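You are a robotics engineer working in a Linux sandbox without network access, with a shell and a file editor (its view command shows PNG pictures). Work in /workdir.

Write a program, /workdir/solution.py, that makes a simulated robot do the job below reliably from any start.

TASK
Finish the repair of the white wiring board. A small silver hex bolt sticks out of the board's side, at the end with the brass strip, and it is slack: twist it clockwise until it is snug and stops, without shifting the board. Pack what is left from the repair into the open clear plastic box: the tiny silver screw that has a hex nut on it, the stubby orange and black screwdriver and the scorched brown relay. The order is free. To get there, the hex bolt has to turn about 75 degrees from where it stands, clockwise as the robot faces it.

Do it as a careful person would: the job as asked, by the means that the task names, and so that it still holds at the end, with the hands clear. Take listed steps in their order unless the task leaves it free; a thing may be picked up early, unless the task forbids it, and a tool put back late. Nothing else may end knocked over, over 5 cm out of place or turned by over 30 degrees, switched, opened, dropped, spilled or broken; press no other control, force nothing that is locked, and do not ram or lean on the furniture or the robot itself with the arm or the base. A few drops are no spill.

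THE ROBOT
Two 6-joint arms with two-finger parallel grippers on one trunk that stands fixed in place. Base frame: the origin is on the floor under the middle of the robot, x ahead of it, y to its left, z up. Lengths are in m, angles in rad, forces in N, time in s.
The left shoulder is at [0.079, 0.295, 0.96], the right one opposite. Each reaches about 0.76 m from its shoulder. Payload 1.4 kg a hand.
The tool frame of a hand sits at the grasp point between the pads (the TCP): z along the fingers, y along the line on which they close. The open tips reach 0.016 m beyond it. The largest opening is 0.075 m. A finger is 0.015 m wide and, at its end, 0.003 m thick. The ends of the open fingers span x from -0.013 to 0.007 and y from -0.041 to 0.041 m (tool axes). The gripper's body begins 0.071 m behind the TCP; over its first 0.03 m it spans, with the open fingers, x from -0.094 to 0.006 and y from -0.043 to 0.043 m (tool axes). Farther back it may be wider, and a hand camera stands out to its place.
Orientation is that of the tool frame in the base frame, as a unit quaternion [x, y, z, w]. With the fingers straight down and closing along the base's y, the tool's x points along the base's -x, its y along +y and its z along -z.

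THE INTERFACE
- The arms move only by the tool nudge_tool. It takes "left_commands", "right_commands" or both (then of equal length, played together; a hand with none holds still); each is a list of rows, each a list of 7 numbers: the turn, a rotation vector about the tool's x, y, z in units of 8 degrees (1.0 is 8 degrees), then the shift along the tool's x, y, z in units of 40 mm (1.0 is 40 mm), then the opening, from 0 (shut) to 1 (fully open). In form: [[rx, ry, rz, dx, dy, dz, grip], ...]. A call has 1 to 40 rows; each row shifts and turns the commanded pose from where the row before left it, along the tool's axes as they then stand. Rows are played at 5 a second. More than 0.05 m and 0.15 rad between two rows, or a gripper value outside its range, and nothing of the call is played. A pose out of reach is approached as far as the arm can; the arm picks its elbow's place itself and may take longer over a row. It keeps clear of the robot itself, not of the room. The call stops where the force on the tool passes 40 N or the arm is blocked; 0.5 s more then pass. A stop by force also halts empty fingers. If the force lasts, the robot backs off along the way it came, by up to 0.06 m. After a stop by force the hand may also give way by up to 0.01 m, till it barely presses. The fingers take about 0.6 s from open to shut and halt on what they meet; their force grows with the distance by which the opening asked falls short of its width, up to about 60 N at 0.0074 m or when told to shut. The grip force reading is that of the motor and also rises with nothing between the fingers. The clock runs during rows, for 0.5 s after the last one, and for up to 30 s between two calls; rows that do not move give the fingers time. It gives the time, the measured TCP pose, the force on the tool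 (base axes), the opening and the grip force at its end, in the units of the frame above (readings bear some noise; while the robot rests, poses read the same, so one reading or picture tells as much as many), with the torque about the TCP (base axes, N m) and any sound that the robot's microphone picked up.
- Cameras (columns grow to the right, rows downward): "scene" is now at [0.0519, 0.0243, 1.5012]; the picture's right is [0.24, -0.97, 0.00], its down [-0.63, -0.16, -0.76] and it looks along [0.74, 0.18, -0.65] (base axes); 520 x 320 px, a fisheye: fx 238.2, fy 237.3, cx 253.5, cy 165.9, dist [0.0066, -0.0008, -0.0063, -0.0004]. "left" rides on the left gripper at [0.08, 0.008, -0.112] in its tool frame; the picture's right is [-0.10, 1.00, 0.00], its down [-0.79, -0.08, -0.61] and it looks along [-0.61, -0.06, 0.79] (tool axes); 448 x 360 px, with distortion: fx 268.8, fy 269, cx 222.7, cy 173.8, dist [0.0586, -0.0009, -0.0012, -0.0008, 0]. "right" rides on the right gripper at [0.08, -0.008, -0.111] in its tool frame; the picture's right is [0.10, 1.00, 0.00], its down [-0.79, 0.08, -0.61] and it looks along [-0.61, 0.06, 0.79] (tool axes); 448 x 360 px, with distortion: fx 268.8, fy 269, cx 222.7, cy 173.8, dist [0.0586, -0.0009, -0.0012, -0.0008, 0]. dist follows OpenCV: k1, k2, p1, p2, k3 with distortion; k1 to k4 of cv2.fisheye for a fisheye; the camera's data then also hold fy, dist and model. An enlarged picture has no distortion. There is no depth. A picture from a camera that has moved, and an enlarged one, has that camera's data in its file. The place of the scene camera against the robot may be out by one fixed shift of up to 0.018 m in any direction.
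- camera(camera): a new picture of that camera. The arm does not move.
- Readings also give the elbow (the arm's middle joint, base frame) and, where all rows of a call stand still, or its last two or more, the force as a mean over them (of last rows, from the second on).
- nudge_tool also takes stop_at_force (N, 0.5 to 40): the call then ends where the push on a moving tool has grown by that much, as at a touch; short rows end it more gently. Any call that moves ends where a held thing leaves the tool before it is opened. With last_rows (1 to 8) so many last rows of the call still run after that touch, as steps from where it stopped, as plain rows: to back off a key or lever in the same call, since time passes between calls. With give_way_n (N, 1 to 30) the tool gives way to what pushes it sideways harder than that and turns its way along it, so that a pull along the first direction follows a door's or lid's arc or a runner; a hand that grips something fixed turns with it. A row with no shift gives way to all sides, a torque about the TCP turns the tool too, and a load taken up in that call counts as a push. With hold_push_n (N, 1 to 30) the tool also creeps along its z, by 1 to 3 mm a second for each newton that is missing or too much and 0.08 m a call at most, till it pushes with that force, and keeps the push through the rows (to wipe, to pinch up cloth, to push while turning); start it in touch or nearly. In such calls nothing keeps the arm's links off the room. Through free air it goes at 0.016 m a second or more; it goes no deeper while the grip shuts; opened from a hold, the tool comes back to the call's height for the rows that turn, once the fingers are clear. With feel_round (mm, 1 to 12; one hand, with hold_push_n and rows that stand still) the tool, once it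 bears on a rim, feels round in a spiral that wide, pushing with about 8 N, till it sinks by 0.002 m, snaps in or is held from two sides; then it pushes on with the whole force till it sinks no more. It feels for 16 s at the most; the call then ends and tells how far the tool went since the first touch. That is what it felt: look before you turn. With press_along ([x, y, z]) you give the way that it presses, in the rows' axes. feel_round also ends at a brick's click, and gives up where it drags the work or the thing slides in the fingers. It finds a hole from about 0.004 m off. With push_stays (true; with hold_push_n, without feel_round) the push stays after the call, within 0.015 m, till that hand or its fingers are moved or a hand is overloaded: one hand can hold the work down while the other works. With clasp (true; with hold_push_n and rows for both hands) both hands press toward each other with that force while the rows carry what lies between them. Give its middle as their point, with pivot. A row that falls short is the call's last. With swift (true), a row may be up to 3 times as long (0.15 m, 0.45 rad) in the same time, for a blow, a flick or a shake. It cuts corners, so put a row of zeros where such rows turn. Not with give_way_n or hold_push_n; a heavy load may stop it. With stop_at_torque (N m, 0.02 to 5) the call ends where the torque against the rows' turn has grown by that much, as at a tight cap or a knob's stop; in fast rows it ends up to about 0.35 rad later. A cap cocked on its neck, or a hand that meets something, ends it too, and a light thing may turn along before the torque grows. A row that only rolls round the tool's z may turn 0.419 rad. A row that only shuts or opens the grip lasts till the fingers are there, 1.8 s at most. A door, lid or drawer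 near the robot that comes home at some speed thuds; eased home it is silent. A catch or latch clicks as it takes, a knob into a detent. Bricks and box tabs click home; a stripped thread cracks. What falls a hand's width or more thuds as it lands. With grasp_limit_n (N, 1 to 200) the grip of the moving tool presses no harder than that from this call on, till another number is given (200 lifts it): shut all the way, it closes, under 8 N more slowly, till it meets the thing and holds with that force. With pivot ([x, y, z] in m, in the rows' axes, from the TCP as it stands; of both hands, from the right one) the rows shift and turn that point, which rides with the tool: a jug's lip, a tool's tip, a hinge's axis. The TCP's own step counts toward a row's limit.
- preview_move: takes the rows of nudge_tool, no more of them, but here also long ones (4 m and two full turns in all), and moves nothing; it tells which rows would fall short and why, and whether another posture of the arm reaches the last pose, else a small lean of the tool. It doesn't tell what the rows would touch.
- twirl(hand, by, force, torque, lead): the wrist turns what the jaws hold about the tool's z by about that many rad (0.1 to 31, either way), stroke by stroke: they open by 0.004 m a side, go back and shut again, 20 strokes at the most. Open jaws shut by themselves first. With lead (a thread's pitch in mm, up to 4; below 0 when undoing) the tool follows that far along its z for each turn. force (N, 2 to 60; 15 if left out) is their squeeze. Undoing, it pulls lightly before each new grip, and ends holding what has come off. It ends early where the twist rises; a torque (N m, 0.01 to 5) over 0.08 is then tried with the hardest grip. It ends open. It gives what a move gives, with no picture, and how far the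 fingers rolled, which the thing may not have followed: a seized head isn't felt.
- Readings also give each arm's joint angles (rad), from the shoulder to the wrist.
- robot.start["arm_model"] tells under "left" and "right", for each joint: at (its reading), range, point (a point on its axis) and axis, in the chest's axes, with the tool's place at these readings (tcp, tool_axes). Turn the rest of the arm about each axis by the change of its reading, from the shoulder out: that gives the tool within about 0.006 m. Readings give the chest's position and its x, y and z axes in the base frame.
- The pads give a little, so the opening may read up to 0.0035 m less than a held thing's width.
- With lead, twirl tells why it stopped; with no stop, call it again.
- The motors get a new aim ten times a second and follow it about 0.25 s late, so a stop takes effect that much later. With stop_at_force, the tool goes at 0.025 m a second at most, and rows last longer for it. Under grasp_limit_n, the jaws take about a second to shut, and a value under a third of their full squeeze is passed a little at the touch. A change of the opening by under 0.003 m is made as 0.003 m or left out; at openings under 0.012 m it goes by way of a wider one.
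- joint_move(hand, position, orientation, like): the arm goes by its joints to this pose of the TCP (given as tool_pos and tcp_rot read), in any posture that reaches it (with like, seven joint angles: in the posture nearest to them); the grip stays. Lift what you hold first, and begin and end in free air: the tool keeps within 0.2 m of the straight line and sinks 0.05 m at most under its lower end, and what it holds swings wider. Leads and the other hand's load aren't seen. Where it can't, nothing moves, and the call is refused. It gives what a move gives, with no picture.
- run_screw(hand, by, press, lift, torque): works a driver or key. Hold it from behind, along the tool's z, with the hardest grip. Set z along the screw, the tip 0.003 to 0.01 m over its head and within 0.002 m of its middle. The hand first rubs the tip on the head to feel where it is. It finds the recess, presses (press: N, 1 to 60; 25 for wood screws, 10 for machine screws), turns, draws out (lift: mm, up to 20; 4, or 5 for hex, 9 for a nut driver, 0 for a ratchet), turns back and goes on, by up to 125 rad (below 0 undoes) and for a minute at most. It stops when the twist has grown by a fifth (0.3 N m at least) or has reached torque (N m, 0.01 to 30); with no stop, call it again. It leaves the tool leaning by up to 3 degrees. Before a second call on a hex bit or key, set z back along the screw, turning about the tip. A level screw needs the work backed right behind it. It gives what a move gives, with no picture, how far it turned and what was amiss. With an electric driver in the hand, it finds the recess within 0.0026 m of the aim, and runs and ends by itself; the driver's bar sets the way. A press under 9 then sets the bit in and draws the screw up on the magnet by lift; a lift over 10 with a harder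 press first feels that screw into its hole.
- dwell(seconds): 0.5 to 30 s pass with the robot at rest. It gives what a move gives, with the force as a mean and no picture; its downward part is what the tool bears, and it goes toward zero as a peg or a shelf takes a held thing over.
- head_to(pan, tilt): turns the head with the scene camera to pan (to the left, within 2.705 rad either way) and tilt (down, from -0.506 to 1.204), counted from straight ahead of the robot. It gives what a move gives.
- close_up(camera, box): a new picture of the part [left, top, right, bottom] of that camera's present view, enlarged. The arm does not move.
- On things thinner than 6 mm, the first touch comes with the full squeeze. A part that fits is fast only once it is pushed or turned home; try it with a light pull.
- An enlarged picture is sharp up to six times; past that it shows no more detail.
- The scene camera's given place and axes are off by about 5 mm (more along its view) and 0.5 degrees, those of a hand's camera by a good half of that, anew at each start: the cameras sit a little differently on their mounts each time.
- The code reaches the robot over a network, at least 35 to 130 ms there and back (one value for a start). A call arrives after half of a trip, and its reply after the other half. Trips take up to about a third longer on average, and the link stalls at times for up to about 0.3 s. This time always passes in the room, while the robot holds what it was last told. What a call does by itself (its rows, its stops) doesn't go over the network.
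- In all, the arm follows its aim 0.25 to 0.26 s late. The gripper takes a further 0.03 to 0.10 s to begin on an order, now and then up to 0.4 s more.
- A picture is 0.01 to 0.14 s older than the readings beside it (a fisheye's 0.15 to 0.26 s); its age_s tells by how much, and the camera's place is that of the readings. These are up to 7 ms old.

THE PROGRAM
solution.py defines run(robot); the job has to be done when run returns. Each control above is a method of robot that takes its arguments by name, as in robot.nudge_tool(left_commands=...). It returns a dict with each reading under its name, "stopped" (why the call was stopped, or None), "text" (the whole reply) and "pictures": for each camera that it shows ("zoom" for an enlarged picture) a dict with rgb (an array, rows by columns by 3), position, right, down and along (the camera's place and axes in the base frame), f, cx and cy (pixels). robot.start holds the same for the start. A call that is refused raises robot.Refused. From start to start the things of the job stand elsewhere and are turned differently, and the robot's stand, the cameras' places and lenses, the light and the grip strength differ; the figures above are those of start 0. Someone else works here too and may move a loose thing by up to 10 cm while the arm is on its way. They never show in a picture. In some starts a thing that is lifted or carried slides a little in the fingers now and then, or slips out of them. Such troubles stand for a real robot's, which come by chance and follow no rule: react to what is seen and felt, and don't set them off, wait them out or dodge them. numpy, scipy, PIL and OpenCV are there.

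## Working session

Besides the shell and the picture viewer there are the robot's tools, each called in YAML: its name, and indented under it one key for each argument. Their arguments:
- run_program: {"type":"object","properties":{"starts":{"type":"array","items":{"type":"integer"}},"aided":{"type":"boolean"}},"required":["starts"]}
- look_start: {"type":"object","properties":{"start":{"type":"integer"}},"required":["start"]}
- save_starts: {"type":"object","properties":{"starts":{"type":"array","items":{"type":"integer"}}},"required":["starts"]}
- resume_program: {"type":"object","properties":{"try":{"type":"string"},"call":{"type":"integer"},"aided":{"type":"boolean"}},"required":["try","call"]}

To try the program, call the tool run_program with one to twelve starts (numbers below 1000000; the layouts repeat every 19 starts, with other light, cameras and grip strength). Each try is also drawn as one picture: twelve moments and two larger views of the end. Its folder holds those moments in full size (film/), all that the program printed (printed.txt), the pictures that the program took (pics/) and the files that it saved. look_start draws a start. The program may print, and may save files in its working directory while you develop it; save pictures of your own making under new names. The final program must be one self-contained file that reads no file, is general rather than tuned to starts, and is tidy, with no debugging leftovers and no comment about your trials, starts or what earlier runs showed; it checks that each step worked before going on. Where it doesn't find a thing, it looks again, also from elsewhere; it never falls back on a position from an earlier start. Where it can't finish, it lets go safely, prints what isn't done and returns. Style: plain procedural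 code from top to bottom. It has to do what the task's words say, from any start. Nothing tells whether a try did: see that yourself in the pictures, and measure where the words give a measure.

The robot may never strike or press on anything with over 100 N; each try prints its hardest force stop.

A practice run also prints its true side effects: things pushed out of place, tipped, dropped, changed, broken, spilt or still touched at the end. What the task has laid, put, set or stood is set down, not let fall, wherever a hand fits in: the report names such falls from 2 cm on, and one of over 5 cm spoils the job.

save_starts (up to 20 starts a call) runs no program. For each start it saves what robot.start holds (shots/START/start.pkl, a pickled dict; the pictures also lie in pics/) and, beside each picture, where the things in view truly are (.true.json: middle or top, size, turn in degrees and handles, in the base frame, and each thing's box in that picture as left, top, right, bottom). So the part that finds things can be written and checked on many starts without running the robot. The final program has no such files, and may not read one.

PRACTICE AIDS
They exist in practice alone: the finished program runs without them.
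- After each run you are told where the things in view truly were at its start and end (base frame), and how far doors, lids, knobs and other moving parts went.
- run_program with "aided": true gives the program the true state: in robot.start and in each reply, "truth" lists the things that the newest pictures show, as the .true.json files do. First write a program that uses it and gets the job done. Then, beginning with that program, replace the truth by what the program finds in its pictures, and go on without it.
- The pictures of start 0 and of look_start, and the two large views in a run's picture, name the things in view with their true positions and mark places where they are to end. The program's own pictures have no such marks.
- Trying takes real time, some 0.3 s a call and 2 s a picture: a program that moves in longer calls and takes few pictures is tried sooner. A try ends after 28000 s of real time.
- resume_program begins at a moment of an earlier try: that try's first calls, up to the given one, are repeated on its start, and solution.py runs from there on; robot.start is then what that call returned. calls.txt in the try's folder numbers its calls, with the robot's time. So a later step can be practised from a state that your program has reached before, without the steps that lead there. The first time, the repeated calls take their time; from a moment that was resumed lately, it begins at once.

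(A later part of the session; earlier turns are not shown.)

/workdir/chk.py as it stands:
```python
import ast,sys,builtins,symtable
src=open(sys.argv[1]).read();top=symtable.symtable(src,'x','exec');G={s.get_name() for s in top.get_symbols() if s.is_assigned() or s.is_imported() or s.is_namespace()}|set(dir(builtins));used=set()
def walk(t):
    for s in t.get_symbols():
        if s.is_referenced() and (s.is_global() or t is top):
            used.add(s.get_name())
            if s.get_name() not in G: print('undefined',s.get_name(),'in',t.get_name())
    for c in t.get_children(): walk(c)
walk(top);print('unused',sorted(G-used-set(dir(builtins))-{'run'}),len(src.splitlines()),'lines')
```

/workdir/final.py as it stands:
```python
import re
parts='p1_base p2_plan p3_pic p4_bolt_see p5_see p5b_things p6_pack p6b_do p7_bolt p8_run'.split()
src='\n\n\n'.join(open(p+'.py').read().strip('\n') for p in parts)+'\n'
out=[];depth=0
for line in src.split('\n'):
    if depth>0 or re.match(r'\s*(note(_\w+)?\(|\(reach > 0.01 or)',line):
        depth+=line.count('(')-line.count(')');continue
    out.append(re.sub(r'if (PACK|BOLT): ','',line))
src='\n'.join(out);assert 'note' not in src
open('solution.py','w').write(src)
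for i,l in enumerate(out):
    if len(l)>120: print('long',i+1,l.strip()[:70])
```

```bash
cd /workdir && python3 final.py && python3 chk.py solution.py; wc solution.py; sed -n 1,420p solution.py
```

```text
unused ['screw_shape'] 1671 lines
 1671 10545 82866 solution.py
"""Tighten the hex bolt of the wiring board and pack the leftovers into the clear box."""
import cv2
import numpy as np
from scipy import ndimage, optimize
from scipy.spatial.transform import Rotation

UP = np.array([0.0, 0.0, 1.0])
DOWNWARD = np.diag([-1.0, 1.0, -1.0])
SIDE = {"left": 1, "right": -1}
FULL_OPENING = 0.075
TIP = 0.016

# The arm: link lengths, and the ranges of bearing, shoulder, elbow bend, wrist pitch, wrist yaw and roll.
UPPER_ARM, FOREARM, WRIST, WRIST_RADIUS = 0.264, 0.2522, 0.074, 0.042
WRIST_IN_TOOL = np.array([-0.0435, 0.0, -0.1665])
JOINT_LOW = np.array([-2.5, -1.53, -1.0, -1.535, -1.535, -2.059])
JOINT_HIGH = np.array([2.5, 2.059, 2.81, 1.535, 1.535, 2.059])

# By how much a joint's command has to lead it against friction and sag: backward, forward, and at the most.
LEAD_BACK = np.array([-0.002, -0.014, -0.003, -0.005, -0.003, -0.003])
LEAD_FORTH = np.array([0.001, 0.008, 0.003, 0.002, 0.003, 0.003])
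LEAD_MOST = np.array([0.012, 0.035, 0.035, 0.025, 0.015, 0.015])


class Failed(Exception):
    """A step did not work out."""


# ---------------------------------------------------------------- geometry

def turn(vector):
    return Rotation.from_rotvec(vector).as_matrix()


def turn_vector(matrix):
    return Rotation.from_matrix(matrix).as_rotvec()


def heading(yaw):
    return np.array([np.cos(yaw), np.sin(yaw), 0.0])


def wrapped(angle, period, low):
    return (angle - low) % period + low


def attitude(yaw, pitch, slope):
    """Tool axes with the fingers leaning toward yaw by pitch and the closing line sloping by slope."""
    angles = np.stack(np.broadcast_arrays(yaw, slope, -np.asarray(pitch)), -1)
    return Rotation.from_euler("ZXY", angles).as_matrix() @ DOWNWARD


def shoulder(hand):
    return np.array([0.06, 0.3 * SIDE[hand], 0.96])


def joints_of(hand, pos, axes):
    """Joint angles for tool poses, and how far the two long links have to span."""
    wrist = pos + axes @ WRIST_IN_TOOL - shoulder(hand)
    bearing = np.arctan2(wrist[..., 1], wrist[..., 0])
    local = turn(-bearing[..., None] * UP) @ axes
    pitch = np.arctan2(local[..., 0, 2], local[..., 2, 2]) % (2 * np.pi)
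    out = np.hypot(wrist[..., 0], wrist[..., 1]) - 0.02 - WRIST * np.sin(pitch)
    rise = wrist[..., 2] - WRIST * np.cos(pitch)
    span = np.hypot(out, rise)
    bend = np.arccos(np.clip((span ** 2 - UPPER_ARM ** 2 - FOREARM ** 2) / (2 * UPPER_ARM * FOREARM), -1, 1))
    lean = np.arctan2(out, rise) - np.arctan2(FOREARM * np.sin(bend), UPPER_ARM + FOREARM * np.cos(bend))
    yaw = -np.arcsin(np.clip(local[..., 1, 2], -1, 1))
    roll = np.arctan2(local[..., 1, 0], local[..., 1, 1])
    return np.stack([bearing, lean, bend + 0.24, pitch - lean - bend - 0.24, yaw, roll], -1), span


def poses_of(hand, joints):
    """Tool poses for rows of joint angles."""
    bearing, lean, elbow, wrist, yaw, roll = joints.T
    fore, pitch = lean + elbow - 0.24, lean + elbow + wrist
    out = 0.02 + UPPER_ARM * np.sin(lean) + FOREARM * np.sin(fore) + WRIST * np.sin(pitch)
    rise = UPPER_ARM * np.cos(lean) + FOREARM * np.cos(fore) + WRIST * np.cos(pitch)
    axes = turn(bearing[:, None] * UP) @ Rotation.from_euler("YXZ", np.c_[pitch, yaw, roll]).as_matrix()
    pos = shoulder(hand) + np.c_[out * np.cos(bearing), out * np.sin(bearing), rise] - axes @ WRIST_IN_TOOL
    return pos, axes


# ---------------------------------------------------------------- moving

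def read_pose(job, hand):
    reply = job["reply"]
    return np.array(reply[hand + "_tool_pos"]), Rotation.from_quat(reply[hand + "_tcp_rot"]).as_matrix()


def true_pose(job, hand):
    """The tool's pose in the frame of the table map, by the error that was last measured."""
    pos, axes = read_pose(job, hand)
    shift, twist = job["error"][hand]
    return pos + shift, axes @ twist


def as_read(job, hand, pos, axes):
    """What the arm has to read for the tool to be truly at this pose."""
    shift, twist = job["error"][hand]
    return pos - shift, axes @ twist.T


def steer(job, hand, poses, step, rest=0, **options):
    """Leads the hand's command through these poses, lets it rest for some rows, and keeps track of it."""
    pos, axes = job["command"][hand]
    grip = job["opening"][hand] / FULL_OPENING
    rows = []
    for goal, goal_axes in poses:
        twist = turn_vector(axes.T @ goal_axes)
        count = int(max(np.linalg.norm(goal - pos) / step, np.linalg.norm(twist) / (3 * step))) + 1
        for i in range(count):
            shift = (axes @ turn(twist * i / count)).T @ (goal - pos) / count
            rows.append([*(twist / count / np.radians(8)).tolist(), *(shift / 0.04).tolist(), grip])
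        pos, axes = goal, goal_axes
    rows += [[0, 0, 0, 0, 0, 0, grip]] * rest
    job["command"][hand] = pos, axes
    for first in range(0, len(rows), 40):
        job["reply"] = reply = job["robot"].nudge_tool(**{hand + "_commands": rows[first:first + 40]}, **options)
        fell_short = any("out of reach" in key for key in reply)
        if reply["stopped"] or fell_short:
            job["command"][hand] = read_pose(job, hand)
        if reply["stopped"] or fell_short and rows[first + 40:]:
            raise Failed("the %s hand was stopped: %s" % (hand, reply["stopped"] or "out of reach"))


def move(job, hand, pos, axes, within=0.003, tries=3, step=0.02):
    """Goes straight to a true pose, with each joint's command leading it by what its friction takes."""
    goal, goal_axes = as_read(job, hand, pos, axes)
    wanted = joints_of(hand, goal, goal_axes)[0]
    for _ in range(tries):
        now = joints_of(hand, *read_pose(job, hand))[0]
        lead = np.clip(joints_of(hand, *job["command"][hand])[0] - now, -LEAD_MOST, LEAD_MOST)
        lead = np.where(wanted - now > 0.004, np.maximum(lead, LEAD_FORTH), lead)
        lead = np.where(wanted - now < -0.004, np.minimum(lead, LEAD_BACK), lead)
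        steer(job, hand, zip(*poses_of(hand, (wanted + lead)[None])), step, rest=3)
        at, at_axes = read_pose(job, hand)
        if np.linalg.norm(at - goal) < within and np.linalg.norm(turn_vector(at_axes.T @ goal_axes)) < 0.04:
            break


def set_opening(job, hand, width, **options):
    """Opens or shuts the fingers; gives the opening that they reach."""
    job["opening"][hand] = float(np.clip(width, 0, FULL_OPENING))
    steer(job, hand, [], 0, rest=2, **options)
    return job["reply"][hand + "_grip_width"]


# ---------------------------------------------------------------- keeping clear

# A finger's outline: height along the tool's z, the x of its sloping edge, and its thickness.
FINGER = [(0.016, -0.004, 0.003), (0.006, -0.014, 0.0045), (-0.004, -0.023, 0.006), (-0.014, -0.033, 0.0075),
          (-0.024, -0.043, 0.012), (-0.033, -0.052, 0.015), (-0.042, -0.065, 0.017), (-0.055, -0.09, 0.021),
          (-0.07, -0.094, 0.021)]
PLATE = (np.array([0.0, 0.0, 0.825]), 0.0, np.array([0.16, 0.42, 0.025]))
BOX_HALF, BOX_HEIGHT, BOX_CORNER = np.array([0.081, 0.045]), 0.061, 0.024
BOX_FLOOR_HALF, BOX_LIP, BOX_BOTTOM = np.array([0.069, 0.033]), 0.005, 0.003
TABLE, CLUTTER_HEIGHT = 0.705, 0.06
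NO_LOAD = np.zeros((0, 3))
MAP_CORNER, MAP_CELL, MAP_SHAPE = np.array([0.05, -0.65]), 0.001, (1050, 1500)


def finger_points(opening):
    return np.array([[x, side * (opening / 2 + thick), z] for z, back, thick in FINGER
                     for x in (0.006, back / 2, back) for side in (-1, 1)])


def body_points(hand):
    """Points on the gripper's body, the camera and its boom."""
    body = [[x, y, z] for x in (-0.094, -0.044, 0.006) for y in (-0.043, 0.0, 0.043) for z in (-0.075, -0.1)]
    camera = [[0.088 + x, 0.009 * SIDE[hand] + y, -0.122 + z] for y in (-0.015, 0.015)
              for x, z in ((-0.019, 0), (0.019, 0), (0, -0.019), (0, 0.019))]
    boom = [[x, 0.005 * SIDE[hand], -0.113] for x in (0.015, 0.035, 0.055)]
    motor = [[-0.0435 + x, y, -0.17] for x, y in ((-0.035, 0), (0.035, 0), (0, -0.035), (0, 0.035))]
    return np.array(body + camera + boom + motor)


def placed(points, pos, axes):
    return pos[..., None, :] + points @ np.swapaxes(axes, -1, -2)


def laid(points, places):
    """Points of a thing for rows of places (x, y, yaw) on the table."""
    return placed(points, np.insert(places[:, :2], 2, TABLE, 1), turn(places[:, 2:3] * UP))


def cuboid(xs, ys, zs):
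    return np.array([[x, y, z] for x in xs for y in ys for z in zs])


def corners_of(block):
    """The corners of an upright block, which is given by its centre, its yaw and its half sizes."""
    centre, yaw, half = block
    return centre + (half * cuboid((-1, 1), (-1, 1), (-1, 1))) @ turn(-yaw * UP)


def outside(*gaps):
    """Signed distance from a solid, given the signed gaps along its square axes."""
    return np.sqrt(sum(np.maximum(gap, 0) ** 2 for gap in gaps)) + np.minimum(np.maximum.reduce(gaps), 0)


def block_distance(points, block):
    centre, yaw, half = block
    x, y, z = (points[..., i] - centre[i] for i in range(3))
    along, across = x * np.cos(yaw) + y * np.sin(yaw), y * np.cos(yaw) - x * np.sin(yaw)
    return outside(np.abs(along) - half[0], np.abs(across) - half[1], np.abs(z) - half[2])


def board_blocks(job):
    """The table, the board, its brass strip and its fittings, as seen from the bolt's head."""
    head, yaw = job["board"]
    spans = [((0.02, 1.0), (-0.45, 1.2), (-0.06, -0.009)), ((0.0175, 0.42), (-0.23, 0.02), (-0.009, 0.009)),
             ((0.032, 0.048), (-0.23, 0.012), (0, 0.023)), ((0.055, 0.42), (-0.23, -0.01), (0, 0.04)),
             ((0.055, 0.42), (-0.22, -0.038), (0, 0.076)), ((0.16, 0.38), (0, 0.06), (0, 0.035))]
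    return [(head + turn(yaw * UP) @ np.mean(span, 1), yaw, np.diff(span)[:, 0] / 2) for span in spans]


def bolt_block(job):
    head, yaw = job["board"]
    return head + 0.008 * heading(yaw), yaw, np.array([0.01, 0.006, 0.006])


def box_block(job):
    centre, yaw = job["box"]
    return centre + UP * BOX_HEIGHT / 2, yaw, np.append(BOX_HALF, BOX_HEIGHT / 2)


def blocks_of(thing):
    """A block round each part of a thing."""
    spans = [(points.min(0), points.max(0)) for points, _ in thing["shape"]]
    return [(laid((low + high)[None] / 2, thing["place"][None])[0, 0], thing["place"][2], (high - low) / 2)
            for low, high in spans]


def known_blocks(job, but=None):
    things = [block for name, thing in job["things"].items() if name != but for block in blocks_of(thing)]
    return board_blocks(job) + [bolt_block(job), box_block(job)] + things if "box" in job else []


def map_cells(points):
    cells = np.clip(np.round((points[..., :2] - MAP_CORNER) / MAP_CELL).astype(int), 0, np.array(MAP_SHAPE) - 1)
    return cells[..., 0], cells[..., 1]


def room_distance(job, hand, points, blocks):
    """Distance of points from the blocks, the robot's own plate and the other things on the table."""
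    low, high = points.reshape(-1, 3).min(0), points.reshape(-1, 3).max(0)
    gaps = [block_distance(points, block) for block in blocks
            if np.linalg.norm(block[0] - np.clip(block[0], low, high)) < np.linalg.norm(block[2]) + 0.05]
    gaps.append(block_distance(points - job["error"][hand][0], PLATE))
    beside = job["clutter"][map_cells(points)]
    gaps.append(outside(beside, points[..., 2] - TABLE - CLUTTER_HEIGHT - np.clip(-beside, 0, CLUTTER_HEIGHT)))
    return np.minimum.reduce(gaps).min(-1)


def pit_distance(job, points):
    """Distance of points from the walls of the box, for points that belong inside or above it."""
    centre, yaw = job["box"]
    local = (points - centre) @ turn(yaw * UP)
    rise = np.clip(local[..., 2:] / BOX_HEIGHT, 0, 1)
    gaps = np.abs(local[..., :2]) - BOX_FLOOR_HALF - rise * (BOX_HALF - BOX_LIP - BOX_FLOOR_HALF) + 0.015
    return outside(0.015 - outside(gaps[..., 0], gaps[..., 1]), local[..., 2] - BOX_HEIGHT)


def shortfall(value, wanted):
    """Zero where the value is as large as wanted, one where it is zero, and growing fast beyond."""
    return np.maximum(1 - value / wanted, 0) ** 2


def arm_cost(job, hand, pos, axes):
    """Grows as true poses come near the ends of the arm's reach and joints, or bring the wrist to the plate."""
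    pos, axes = as_read(job, hand, pos, axes)
    joints, span = joints_of(hand, pos, axes)
    slack, room = UPPER_ARM + FOREARM - span, np.minimum(joints - JOINT_LOW, JOINT_HIGH - joints).min(-1)
    wrist = block_distance(pos + axes @ WRIST_IN_TOOL, PLATE) - WRIST_RADIUS
    return (0.5 * shortfall(slack, 0.03) + 4 * shortfall(slack, 0.004) + 4 * shortfall(room, 0.15)
            + 4 * shortfall(wrist, 0.015))


def search(cost, low, high, rng, count=2500, rounds=7):
    """Finds a low value of cost(rows of parameters) by sampling ever closer round the best ones."""
    low, high = np.array(low, float), np.array(high, float)
    pool = rng.uniform(low, high, (count, len(low)))
    values = cost(pool)
    for i in range(rounds):
        best = np.argsort(values)[:max(24 >> i, 3)]
        spread = (high - low) * 0.12 * 0.68 ** i
        fresh = np.clip(rng.normal(pool[rng.choice(best, count // 6)], spread), low, high)
        pool, values = np.r_[pool[best], fresh], np.r_[values[best], cost(fresh)]
    return pool[values.argmin()], values.min()


def evolve(cost, bounds, rng):
    """Finds a low value of cost(rows of parameters) where there are many parameters."""
    found = optimize.differential_evolution(lambda columns: cost(columns.T), bounds, strategy="randtobest1bin",
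                                            maxiter=110, popsize=11, tol=0.003, recombination=0.85, seed=rng,
                                            polish=False, updating="deferred", vectorized=True)
    return found.x, found.fun


def plan_way(job, hand, pos, axes):
    """Read poses of a bowed way in joint space to a true pose, clear of everything known."""
    first, last = joints_of(hand, *read_pose(job, hand))[0], joints_of(hand, *as_read(job, hand, pos, axes))[0]
    points = np.r_[finger_points(job["opening"][hand]), body_points(hand), job["load"][hand]]
    blocks = known_blocks(job)
    shift, twist = job["error"][hand]
    waves = np.arange(1, 8)

    def way(bows, count):
        phase = np.linspace(0, np.pi, count)[:, None]
        shapes = np.sin(phase) * np.sin(waves * phase) / waves ** 1.5
        return first + (0.5 - 0.5 * np.cos(phase)) * (last - first) + shapes @ bows.reshape(-1, 6), shapes

    def judge(joints):
        at, at_axes = poses_of(hand, joints)
        gap = room_distance(job, hand, placed(points, at + shift, at_axes @ twist), blocks)
        return gap, arm_cost(job, hand, at + shift, at_axes @ twist)

    def cost(bows):
        joints, shapes = way(bows, 44)
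        gap, strain = judge((joints + 0.003 * np.eye(7, 6, -1)[:, None]).reshape(-1, 6))
        parts = (shortfall(gap, 0.035) + 4 * shortfall(gap, 0.013) + strain).reshape(7, -1)
        total = 1 + parts[0].sum() + bows @ bows
        return np.log(total), ((shapes.T @ (parts[1:] - parts[0]).T).ravel() / 0.003 + 2 * bows) / total

    for retries in range(25):
        bows = job["rng"].normal(0, min(0.15 * retries, 0.6), 6 * len(waves))
        bows = optimize.minimize(cost, bows, jac=True, method="L-BFGS-B", options={"maxfun": 120, "ftol": 3e-4}).x
        joints = way(bows, 400)[0]
        gap, strain = judge(joints)
        if gap.min() > min(gap[0], gap[-1], 0.012) - 0.003 and strain.max() < max(strain[0], strain[-1]) + 2:
            return poses_of(hand, joints)
    raise Failed("no clear way for the %s hand" % hand)


def travel(job, hand, pos, axes, step=0.03):
    """Takes the hand to a true pose round whatever is in the way."""
    at, at_axes = plan_way(job, hand, pos, axes)
    length = np.maximum(np.linalg.norm(np.diff(at, axis=0), axis=1),
                        np.linalg.norm(turn_vector(at_axes[1:] @ at_axes[:-1].swapaxes(1, 2)), axis=1) / 3)
    ease = np.minimum(np.cumsum(length), np.cumsum(length[::-1])[::-1])
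    count = np.cumsum(length / np.minimum(0.008 + 0.3 * ease, 0.8 * step))
    marks = np.r_[np.nonzero(np.diff(np.floor(count)))[0] + 1, -1]
    steer(job, hand, zip(at[marks], at_axes[marks]), step, rest=2)


# ---------------------------------------------------------------- pictures

# The outline of a finger's straight edge near its tip, as thickness and height.
FINGER_OUTLINE = np.array([[0.0, 0.002], [0.0, 0.0153], [0.0026, 0.016], [0.0075, -0.0105], [0.0135, -0.024]])


def view_of(picture):
    return {"rgb": picture["rgb"].astype(np.float32), "pos": np.array(picture["position"]), "f": picture["f"],
            "axes": np.c_[picture["right"], picture["down"], picture["along"]],
            "centre": np.array([picture["cx"], picture["cy"]])}


def posed(view, pos, axes):
    """The view of a hand's camera with the tool at this pose."""
    return {**view, "pos": pos + axes @ view["pos"], "axes": axes @ view["axes"]}


def project(view, points):
    local = (points - view["pos"]) @ view["axes"]
    return local[..., :2] / np.maximum(local[..., 2:], 0.001) * view["f"] + view["centre"]


def rays(view, pixels):
    return np.insert((pixels - view["centre"]) / view["f"], 2, 1.0, -1) @ view["axes"].T


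def on_level(view, pixels, height):
    """Where the rays of these pixels meet a level plane."""
    way = rays(view, pixels)
    return view["pos"] + way * (height - view["pos"][2]) / np.minimum(way[..., 2:], -0.01)


def spots_of(view, height=TABLE):
    """Where the ray of each pixel meets a level plane."""
    return on_level(view, np.moveaxis(np.indices(view["seen"].shape)[::-1], 0, -1), height)


def sample(image, pixels):
    flat = pixels.reshape(-1, pixels.shape[-2], 2).astype(np.float32)
    return cv2.remap(image, flat, None, cv2.INTER_LINEAR).reshape(pixels.shape[:-1] + image.shape[2:])


def blur(image, sigma):
    return cv2.GaussianBlur(image.astype(np.float32), (0, 0), sigma)


def disc(size):
    return cv2.getStructuringElement(cv2.MORPH_ELLIPSE, (size, size))


def grow(mask, size):
    return cv2.dilate(mask.astype(np.uint8), disc(size)) > 0


def covered(view, solids):
    """The part of a view that convex solids hide."""
    mask = np.zeros(view["rgb"].shape[:2], np.uint8)
    for solid in solids:
        cv2.fillConvexPoly(mask, cv2.convexHull(project(view, solid).astype(np.int32)), 1)
    return mask > 0


def along_outline(corners, count):
    """Points along each side of a plane outline, and the unit vectors across it."""
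    sides = np.diff(corners, axis=0)
    points = corners[:-1, None] + sides[:, None] * np.linspace(0.1, 0.9, count)[:, None]
    across = sides[:, ::-1] * [1, -1] / np.linalg.norm(sides, axis=1, keepdims=True)
    return points.reshape(-1, 2), np.repeat(across, count, 0)


def contrast(view, image, points, across):
    """How much a picture changes across each of these points."""
    change = sample(image, project(view, points + across)) - sample(image, project(view, points - across))
    return np.linalg.norm(change, axis=-1)
```

```bash
cd /workdir && sed -n 420,840p solution.py
```

```text
    return np.linalg.norm(change, axis=-1)


def take(job, camera, middle, width):
    """An enlarged picture round a pixel of the camera's present view."""
    size, span = ((520, 320), (width, width)) if camera == "scene" else ((448, 360), (width, 0.8 * width))
    corner = np.clip(np.array(middle) - np.array(span) / 2, 0, np.array(size) - span)
    box = np.round(np.r_[corner, corner + span]).astype(int).tolist()
    return view_of(job["robot"].close_up(camera=camera, box=box)["pictures"]["zoom"])


def look(job, hand, point=None, width=448):
    """A picture from a hand's camera, aimed at a point, and placed where the hand is believed to be."""
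    eye = posed(job["eye"][hand], *true_pose(job, hand))
    middle = eye["centre"] if point is None else project(eye, point)
    return {**take(job, hand, middle, width), "pos": eye["pos"], "axes": eye["axes"]}


def fit_mount(views, openings, rng):
    """How far a camera sits off its given place, from the finger tips in its pictures; and how sure that is."""
    flat, across = along_outline(FINGER_OUTLINE, 7)

    def cost(shifts, reach):
        total = 0
        for view, opening in zip(views, openings):
            image = blur(np.log(view["rgb"] + 20), 1500 * reach)
            for side in (-1, 1):
                points = np.c_[np.full(len(flat), 0.006), side * (flat[:, 0] + opening / 2), flat[:, 1]]
                step = np.c_[np.zeros(len(flat)), side * across[:, 0], across[:, 1]] * reach
                total += np.tanh(contrast(view, image, points - shifts[:, None], step) / 0.6).mean(1)
        return -total / (2 * len(views))

    rough = search(lambda shifts: cost(shifts, 0.0009), [-0.016] * 3, [0.016] * 3, rng, 12000)[0]
    shift, value = search(lambda shifts: cost(shifts, 0.0004), rough - 0.002, rough + 0.002, rng)
    return shift, -value


def park(job, hand):
    """Takes the hand to the robot's side, out of the scene camera's way."""
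    yaw = 2.0 * SIDE[hand]
    travel(job, hand, shoulder(hand) + 0.33 * heading(yaw) + 0.03 * UP, attitude(yaw, 0.0, 0.0), step=0.045)


def set_up_hand(job, hand):
    """Measures where a hand's camera sits against its finger tips, with the light room behind them."""
    start = job["robot"].start
    pos, axes = read_pose({"reply": start}, hand)
    eye = posed(view_of(start["pictures"][hand]), -axes.T @ pos, axes.T)
    for bearing in (0.2, 0.9, 1.6):
        yaw = bearing * SIDE[hand]
        travel(job, hand, shoulder(hand) + 0.38 * heading(yaw) + 0.1 * UP, attitude(yaw, 1.05, 0.0), step=0.045)
        views, openings = [], []
        for width in (0.07, 0.03):
            openings.append(set_opening(job, hand, width))
            views.append({**take(job, hand, (226, 150), 200), "pos": eye["pos"], "axes": eye["axes"]})
        shift, sureness = fit_mount(views, openings, job["rng"])
        if sureness > 0.6:
            job["eye"][hand] = {**eye, "pos": eye["pos"] + shift}
            return
    raise Failed("the %s camera does not show its finger tips" % hand)


# ---------------------------------------------------------------- seeing the bolt

HEAD_WIDTH, HEAD_FACE, HEAD_CHAMFER, HEAD_THICKNESS = 0.01, 0.0087, 0.0006, 0.004
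BOARD_SIDE, BOARD_LEFT, BOARD_THICKNESS = 0.0175, 0.02, 0.018
SIXTH = np.pi / 3


def clockwise(yaw, angles):
    """Unit vectors square to the bolt: level and to the left at angle zero, then round clockwise."""
    angles = np.asarray(angles)[..., None]
    return np.cos(angles) * heading(yaw + np.pi / 2) + np.sin(angles) * UP


def find_hexagon(view, guess, yaw, reach, rng):
    """The middle of the bolt's head near a guess, the angle of its flats, and how clearly all six of them show."""
    way = (guess - view["pos"]) / np.linalg.norm(guess - view["pos"])
    frame = np.array([clockwise(yaw, 0), clockwise(yaw, np.pi / 2), way])
    sides = np.repeat(np.arange(6) * SIXTH, 4)
    slant = np.tile([-0.45, -0.15, 0.15, 0.45], 6)[:, None]
    light = np.log(view["rgb"] + 20)
    tints = blur(light[..., 1:2] - light[..., ::2], 2.0)
    image = np.dstack([blur(light.mean(2), 1.0), 2 * tints])

    def ring(rows, width, sunk=0.0):
        middle = (guess + rows[:, :3] @ frame + heading(yaw) * (sunk - HEAD_THICKNESS / 2))[:, None]
        outline = clockwise(yaw, rows[:, 3:] + sides) + slant * clockwise(yaw, rows[:, 3:] + sides + np.pi / 2)
        return sample(image, project(view, middle + outline * width / 2))

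    def unlike(first, second, scale=0.25):
        return np.tanh(np.linalg.norm(first - second, axis=-1) / scale)

    def evenness(rows):
        core, inner, outer = (ring(rows, width) for width in (0.4 * HEAD_FACE, 0.8 * HEAD_FACE, 1.2 * HEAD_WIDTH))
        colour = core.mean(1, keepdims=True)
        greener = np.tanh((colour - outer)[..., 2] / 0.2)
        return (unlike(core, colour) + unlike(inner, colour) - unlike(outer, colour) - 0.3 * greener).mean(1)

    def edges(rows, gap):
        return np.array([unlike(ring(rows, width - gap, sunk), ring(rows, width + gap, sunk), 0.1 + 300 * gap)
                         for width, sunk in ((HEAD_FACE, 0.0), (HEAD_WIDTH, HEAD_CHAMFER))])

    def blurredness(rows, gap):
        inner = ring(rows, HEAD_FACE - 0.0005 - gap)
        return unlike(inner, inner.mean(1, keepdims=True)).mean(1) - edges(rows, gap).mean((0, 2))

    span = np.array([reach, reach, 0.012 + reach / 2, SIXTH])
    best = search(evenness, -span, span, rng, int(3000 + 2e7 * reach ** 2))[0]
    for gap, span in ((0.0005, [0.0015, 0.0015, 0.025, SIXTH / 2]), (0.00015, [0.0004, 0.0004, 0.007, 0.1])):
        best = search(lambda rows: blurredness(rows, gap), best - span, best + span, rng, 4000)[0]
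    inner = ring(best[None], 0.85 * HEAD_FACE)
    flats = np.sort(edges(best[None], 0.0005).max(0).reshape(6, -1).mean(1))
    return guess + best[:3] @ frame, best[3], flats[:3].mean() - unlike(inner, inner.mean(1)).mean()


def board_slope(view, head, yaw, rng):
    """The angle at which the board's lower edge shows beside the bolt."""
    image = blur(np.log(view["rgb"].mean(2) + 20), 1.2)
    lengths = np.linspace(-0.04, 0.012, 40)[:, None]

    def cost(rows):
        down = clockwise(yaw, rows[:, :1] - np.pi / 2)
        points = head + BOARD_SIDE * heading(yaw) + rows[:, 1:, None] * down + lengths * clockwise(yaw, rows[:, :1])
        above, below = (sample(image, project(view, points + down * gap)) for gap in (-0.0004, 0.0004))
        return -np.tanh(np.where(above * below > 0, above - below, 0)).mean(1)

    return search(cost, [-0.2, 0.004], [0.2, 0.014], rng)[0][0]


# ---------------------------------------------------------------- the table and the board

BOARD_SIZE = np.array([0.4, 0.25])


def level_view(eye, corner, shape, height=TABLE):
    """A camera that looks straight down from the eye and shows a level plane cell by cell, x down and y across."""
    return {"pos": eye, "axes": np.array([[0.0, 1, 0], [1, 0, 0], [0, 0, -1]]), "f": (eye[2] - height) / MAP_CELL,
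            "centre": (eye[:2] - corner)[::-1] / MAP_CELL, "rgb": np.zeros((*shape, 3), np.float32),
            "seen": np.zeros(shape, bool)}


def warp(image, view, onto):
    """An image of one view as another from the same place would show it."""
    def matrix(v):
        return np.array([[v["f"], 0, v["centre"][0]], [0, v["f"], v["centre"][1]], [0, 0, 1]]) @ v["axes"].T
    return cv2.warpPerspective(image.astype(np.float32), matrix(onto) @ np.linalg.inv(matrix(view)),
                               onto["seen"].shape[::-1])


def evened(top):
    """The view with the light evened out, so that the dark table top is a grey of brightness one all over."""
    rgb, seen = top["rgb"][::6, ::6], top["seen"][::6, ::6]
    grey, light = rgb.mean(2), np.log(rgb + 0.5)
    dull = seen & (np.ptp(rgb, axis=2) < 0.35 * grey + 4) & (grey > 6)
    if not dull.any():
        return {**top, "seen": np.zeros_like(top["seen"])}
    usual = np.median(light[dull & (grey < 1.6 * np.percentile(grey[dull], 35))], axis=0)
    level = np.zeros_like(light)
    for _ in range(4):
        weight = (dull & (np.abs((light - usual - level).mean(2)) < 0.4))[..., None].repeat(3, 2)
        level = blur(weight * (light - usual), 9) / (blur(weight, 9) + 0.01)
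    return {**top, "rgb": top["rgb"] / cv2.resize(np.exp(usual + level), top["seen"].shape[::-1])}


def stitch(views):
    """One view from above out of several from the same place, with the table at a brightness of one."""
    top = level_view(views[0]["pos"], MAP_CORNER, MAP_SHAPE)
    for view in views:
        rgb, seen = warp(view["rgb"], view, top), warp(np.ones(view["rgb"].shape[:2]), view, top) > 0.999
        both = seen & top["seen"] & (np.abs(rgb.mean(2) - 70) < 55)
        gain = np.median(top["rgb"][both].sum(1) / rgb[both].sum(1)) if both.sum() > 300 else 1.0
        top["rgb"][seen & ~top["seen"]] = gain * rgb[seen & ~top["seen"]]
        top["seen"] |= seen
    return evened(top)


def hues(rgb):
    """How warm each pixel is, and where between red (0) and yellow (1)."""
    red, green, blue = np.moveaxis(blur(rgb, 0.8), -1, 0)
    return (red - blue) / (red + blue + 0.3), (green - blue) / np.maximum(red - blue, 0.05)


def find_board(top, rng):
    """The board's place (its bolt's x and y, its yaw), and how far off the camera's height is by its size."""
    near, left = BOARD_SIDE, BOARD_LEFT
    far, right = near + BOARD_SIZE[0], left - BOARD_SIZE[1]
    flat, across = along_outline(np.array([[near, left], [near, right], [far, right], [far, left], [near, left]]), 25)
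    edge, outward = np.insert(flat, 2, BOARD_THICKNESS, 1), np.insert(across, 2, 0.0, 1)
    brass = np.linspace([0.04, 0.0, 0.03], [0.04, -0.21, 0.03], 10)
    rail = np.linspace([0.09, -0.045, 0.04], [0.26, -0.045, 0.04], 8)
    light = np.log(top["rgb"] + 0.3)
    warmth, hue = hues(top["rgb"])
    pale = (light[..., 2] > 1.0) & (warmth < 0.03)
    yellow = (warmth > 0.15) & (hue > 0.5) & grow(pale, 21)
    parts = [(blur(pale, 5), (edge - 0.009 * outward)[::2]), (blur(yellow, 5), brass),
             (blur(top["seen"] & (light[..., 2] < 0.7), 5), np.r_[(edge + 0.018 * outward)[25::3], rail])]

    def rough(places):
        return -sum(sample(image, project(top, laid(points, places))).mean(1) for image, points in parts)

    place, value = min((search(rough, [0.2, -0.5, yaw - 0.4], [0.8, 0.4, yaw + 0.4], rng, 9000)
                        for yaw in np.linspace(-1.2, 1.2, 5)), key=lambda found: found[1])
    if value > -1.6:
        raise Failed("the wiring board is not in the picture")
    facing = ((top["pos"] - laid(edge, place[None])[0]) * (outward @ turn(place[2] * UP).T)).sum(1) > 0
    edge, outward = np.r_[edge, edge[facing] * [1, 1, 0]], np.r_[outward, outward[facing]]
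    image = blur(light[..., 2] + 1.5 * (light[..., 2] - light[..., 0]), 1.0)

    def fine(rows):
        inner, outer = (sample(image, project(top, laid(edge + gap * outward, rows) - rows[:, 3:, None] * UP))
                        for gap in (-0.001, 0.001))
        return -np.tanh(inner - outer).mean(1)

    span = np.array([0.012, 0.012, 0.03, 0.035])
    best = min((search(fine, np.append(place, 0) - span, np.append(place, 0) + span, rng, 6000, 10) for _ in range(3)),
               key=lambda found: found[1])[0]
    return best[:3], best[3]


def standing_out(top):
    """Where something other than the bare table shows, and where the gaps between its slats do."""
    light = np.log(blur(top["rgb"].mean(2), 0.7) + 0.15)
    ground = cv2.medianBlur(np.clip(60 * light + 120, 0, 255).astype(np.uint8), 15) / 60 - 2
    tint = np.ptp(cv2.medianBlur(top["rgb"], 5), axis=2) / np.exp(light)
    things = cv2.morphologyEx(((light > 0.95) | ((tint > 0.45) & (light > -0.3))).astype(np.uint8), cv2.MORPH_OPEN,
                              disc(7)) > 0
    return things, (np.abs(light - ground) > 0.3) & ~grow(things | ~top["seen"], 13)


# ---------------------------------------------------------------- where a hand truly is

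def hidden(job, hand, view):
    """The part of a hand camera's picture that shows the gripper, what it holds, or the robot's plate."""
    pos, axes = true_pose(job, hand)
    opening = job["reply"][hand + "_grip_width"]
    outer = finger_points(opening)
    fingers, sides = np.r_[outer, outer * [1, 0, 1] + np.sign(outer) * [0, opening / 2, 0]], np.tile(outer[:, 1], 2)
    solids = [fingers[sides > 0], fingers[sides < 0], cuboid((-0.1, 0.006), (-0.075, 0.075), (-0.058, -0.12)),
              job["load"][hand]]
    return grow(covered(view, [placed(solid, pos, axes) for solid in solids if len(solid)]), 13)


def from_above(job, hand, view, height=TABLE):
    """A hand camera's picture turned to look straight down, without the parts that don't show the table."""
    reach = np.clip(2.6 * (view["pos"][2] - height), 0.1, 0.42)
    top = level_view(view["pos"], view["pos"][:2] - reach, (int(2 * reach / MAP_CELL),) * 2, height)
    cells = spots_of(top, height) - view["pos"]
    top["seen"] = ((warp(~hidden(job, hand, view), view, top) > 0.999) & (cells @ view["axes"][:, 2] > 0.02)
                   & (np.linalg.norm(cells[..., :2], axis=-1) < reach))
    top["seen"] &= ~behind_plate(job, hand, view["pos"], cells + view["pos"])
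    top["rgb"] = warp(view["rgb"], view, top)
    return evened(top)


def behind_plate(job, hand, eye, points):
    """Whether the robot's plate lies between an eye and points below it."""
    centre, _, half = PLATE
    shift = job["error"][hand][0]
    covered = False
    for level in (centre[2] + half[2], centre[2] - half[2]):
        part = (eye[..., 2:] - level - shift[2]) / (eye - points)[..., 2:]
        crossing = (eye + part * (points - eye) - shift)[..., :2]
        covered = covered | ((np.abs(crossing) < half[:2] + 0.012).all(-1) & (part[..., 0] > 0))
    return covered


def locate(job, hand, view, doubt):
    """Sets the hand's error so that the table's gaps in its picture lie on those of the map; gives the view."""
    top = from_above(job, hand, view)
    spots = spots_of(top)[standing_out(top)[1]][::3]
    spots = spots[job["bare"][map_cells(spots)]]
    if len(spots) < 100:
        return None
    spots = job["rng"].choice(spots, 500)
    hub = spots.mean(0)
    (pos, axes), (read, read_axes) = true_pose(job, hand), read_pose(job, hand)

    def moved(changes, point):
        return hub + changes[:, :3] + turn(changes[:, 3:]) @ (point - hub)

    def cost(changes, lines, count):
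        eye, way = moved(changes, view["pos"])[:, None], (spots[:count] - view["pos"]) @ turn(-changes[:, 3:])
        cells = ((eye + way * (TABLE - eye[..., 2:]) / way[..., 2:])[..., :2] - MAP_CORNER) / MAP_CELL
        jump = (((moved(changes, pos) - pos) / doubt) ** 2).sum(1)
        twist = turn_vector(turn(changes[:, 3:]) @ axes @ read_axes.T)
        return 0.01 * (jump + (twist ** 2).sum(1) / 0.07 ** 2) - sample(lines, cells[..., ::-1]).mean(1)

    span = np.r_[np.full(3, 2 * doubt + 0.005), 0.14, 0.14, 0.12]
    found = []
    for _ in range(3):
        best = search(lambda changes: cost(changes, job["lines"][0], 150), -span, span, job["rng"], 7000)[0]
        near = np.array([0.006, 0.006, 0.005, 0.03, 0.03, 0.02])
        found.append(search(lambda changes: cost(changes, job["lines"][1], 500), best - near, best + near,
                            job["rng"], 1800, 12))
    best, value = min(found, key=lambda one: one[1])
    if value > -0.3:
        return None
    job["error"][hand] = moved(best[None], pos)[0] - read, read_axes.T @ turn(best[3:]) @ axes
    return {**view, "pos": moved(best[None], view["pos"])[0], "axes": turn(best[3:]) @ view["axes"]}


# ---------------------------------------------------------------- finding the things

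def lathed(height, *profile):
    """Points on a round body that lies along x, from its radii at places along it."""
    angles = np.linspace(0, 2 * np.pi, 14, endpoint=False)
    return np.array([[x, radius * np.cos(a), height + radius * np.sin(a)] for x, radius in profile for a in angles])


def relay_shape(width, height):
    return [(cuboid((-0.0175, 0, 0.0175), (-width / 2, 0, width / 2), (0, height)), (0, 1, 0, 0)),
            (cuboid((0.0175, 0.0245), (0.003 - width / 2, width / 2 - 0.003), (0.003, height - 0.003)),
             (0, -0.3, 0.85, 0))]


def screw_shape(tilt):
    """The shank, the washer, and the nut with the head, leaning from upright by the tilt."""
    profiles = [((-0.008, 0.0015), (0, 0.0015)), ((-0.0004, 0.005), (0.0004, 0.005)),
                ((0, 0.0037), (0.003, 0.0037), (0.0058, 0.002))]
    parts = [lathed(0.0, *profile) @ turn([0, np.pi / 2 - tilt, 0]) for profile in profiles]
    return [(part - UP * np.vstack(parts)[:, 2].min(), (light, 0, 0, 0)) for part, light in zip(parts, (1.3, 0.6, 1))]


# Each way that a thing can rest, as convex parts with how orange (the screw: light), brown, shiny and grey they look.
SHAPES = {
    "screwdriver": [[(lathed(0.0165, (-0.022, 0.011), (-0.0195, 0.0155), (-0.014, 0.017)), (1, 0, 0, 0)),
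                     (lathed(0.0165, (-0.014, 0.017), (-0.003, 0.0175), (0.018, 0.0125)), (-0.3, -0.1, 0, 0.3)),
                     (lathed(0.0165, (0.018, 0.0125), (0.025, 0.0145), (0.03, 0.012)), (1, 0, 0, 0)),
                     (lathed(0.0165, (0.03, 0.003), (0.054, 0.003)), (0, 0, 1.5, 0)),
                     (lathed(0.0165, (0.054, 0.003), (0.073, 0.001)), (0, 0, 0, 0))]],
    "relay": [relay_shape(0.028, 0.022), relay_shape(0.022, 0.028),
              [(cuboid((-0.014, 0, 0.014), (-0.011, 0.011), (0, 0.038)), (0, 1, 0, 0))]],
    "screw": [screw_shape(tilt) for tilt in (0.0, 1.1, 1.97)]}
UPRIGHT_SCREW, SCREW_MIDDLE = SHAPES["screw"][0], 0.008


def points_of(shape):
    return np.vstack([points for points, _ in shape])


def from_head(top):
    return top["pos"][2] > TABLE + 0.5


def thin_light(rgb, size):
    """By how much, in the logarithm, things narrower than the size are lighter than their surroundings."""
    return cv2.morphologyEx(np.log(blur(rgb[..., 2], 0.6) + 0.4), cv2.MORPH_TOPHAT, disc(size))


def looks_of(top):
    """How orange, brown, shiny and grey each cell looks, from -1 to 1; zero where it is not seen."""
    warmth, hue = hues(top["rgb"])
    light = np.log(top["rgb"][..., :2].sum(2) + 0.1)
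    glare = np.clip((np.log(top["rgb"][..., 2] + 0.1) - 0.1) / 0.5, 0, 1)
    warm = np.minimum((warmth - 0.2 + 0.15 * glare) / 0.08, (0.3 - np.abs(hue - 0.34)) / 0.06)
    shiny = np.minimum(cv2.dilate(thin_light(top["rgb"], 13), disc(3)) / 0.2 - 1, (0.15 - warmth) / 0.08)
    brown = np.maximum(np.minimum(warm, (1.7 - light) / 0.2), glare * (warmth < 0.25) - 1)
    orange = np.maximum(np.minimum(warm, (light - 0.8) / 0.3), glare - 1)
    looks = np.dstack([orange, brown, shiny, (0.17 - np.abs(warmth)) / 0.08])
    return (np.clip(looks, -1, 1) * top["seen"][..., None]).astype(np.float32)


def paint(canvas, outlines, shape, order):
    """Draws a thing's parts from far to near, inside a margin that must not look like it."""
    margin = -0.4 * np.max([look for _, look in shape], 0) * [1, 1, 0, 0]
    hulls = [cv2.convexHull(outline) for outline in outlines]
    cv2.polylines(canvas, hulls, True, margin.tolist(), 7, shift=4)
    for i in order:
        cv2.fillConvexPoly(canvas, hulls[i], shape[i][1], shift=4)


def fit_shape(top, looks, shape, guess, span, rng, count):
    """The place near a guess where a thing's painted likeness fits the picture best, and how well."""
    corners = project(top, laid(points_of(shape), guess + span * cuboid((-1, 1), (-1, 1), np.linspace(-1, 1, 9))))
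    low, high = corners.min((0, 1)).astype(int) - 6, corners.max((0, 1)).astype(int) + 6
    patch = cv2.warpAffine(looks, np.c_[np.eye(2), -low], tuple((high - low).tolist()))
    middles = np.array([points.mean(0) for points, _ in shape])

    def cost(places):
        outlines = [((project(top, laid(points, places)) - low) * 16).astype(np.int32) for points, _ in shape]
        orders = np.argsort(-np.linalg.norm(laid(middles, places) - top["pos"], axis=-1))
        values = []
        for order, *parts in zip(orders, *outlines):
            canvas = np.zeros_like(patch)
            paint(canvas, parts, shape, order)
            values.append(-np.vdot(canvas, patch) / cv2.norm(canvas, cv2.NORM_L1))
        return np.array(values)

    place, value = search(cost, guess - span, guess + span, rng, count, 9)
    return place, -value


def find_solid(top, name, area, rng):
    """The screwdriver or the relay among the warm patches of an area that are not part of something blue."""
    looks, shapes = looks_of(top), SHAPES[name]
    blue = ~grow(hues(top["rgb"])[0] > -0.28, 9)
    patches = (blur(looks[..., int(name == "relay")], 1.5) > 0.3) & area & (ndimage.distance_transform_edt(~blue) > 40)
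    _, _, stats, middles = cv2.connectedComponentsWithStats(patches.astype(np.uint8))
    spots = on_level(top, middles[1:][stats[1:, 4] > (250 if name == "relay" else 100)], TABLE + 0.018)
    anchors = [points[:, 0].mean() for points, look in shapes[0] if max(look[:2]) > 0]
    rough = [fit_shape(top, looks, shapes[0], spot * [1, 1, 0] - anchor * heading(yaw) + yaw * UP,
                       np.array([0.009, 0.009, 0.45]), rng, 48)
             for spot in spots for anchor in anchors for yaw in np.arange(8) * np.pi / 4]
    rough = [place for place, likeness in sorted(rough, key=lambda fit: -fit[1]) if likeness > 0.25]
    guesses = rough[:3]
    if name == "relay":
        guesses = [place + quarter * np.pi / 2 * UP for place in rough[:1] for quarter in range(4)]
    found = [(shape, *fit_shape(top, looks, shape, guess, np.array([0.008, 0.008, 0.3]), rng, 300))
             for shape in shapes for guess in guesses]
    shape, place, likeness = max(found, key=lambda one: one[2] + 0.04 * (one[0] is shapes[0]), default=(None, None, 0))
    return {"shape": shape, "place": place, "likeness": likeness} if likeness > 0.42 else None


def lumps(rgb, radius):
    """By how much, in the logarithm, things that reach no farther than the radius are lighter than their ground."""
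    light = np.log(blur(rgb.min(2), radius / 22) + 0.3)
    ground = np.full_like(light, -9)
    for angle in np.arange(24) * np.pi / 24:
        end = np.round(radius * heading(angle)[:2]).astype(int)
        line = cv2.line(np.zeros((2 * radius + 1,) * 2, np.uint8), (radius - end).tolist(), (radius + end).tolist(), 1)
```

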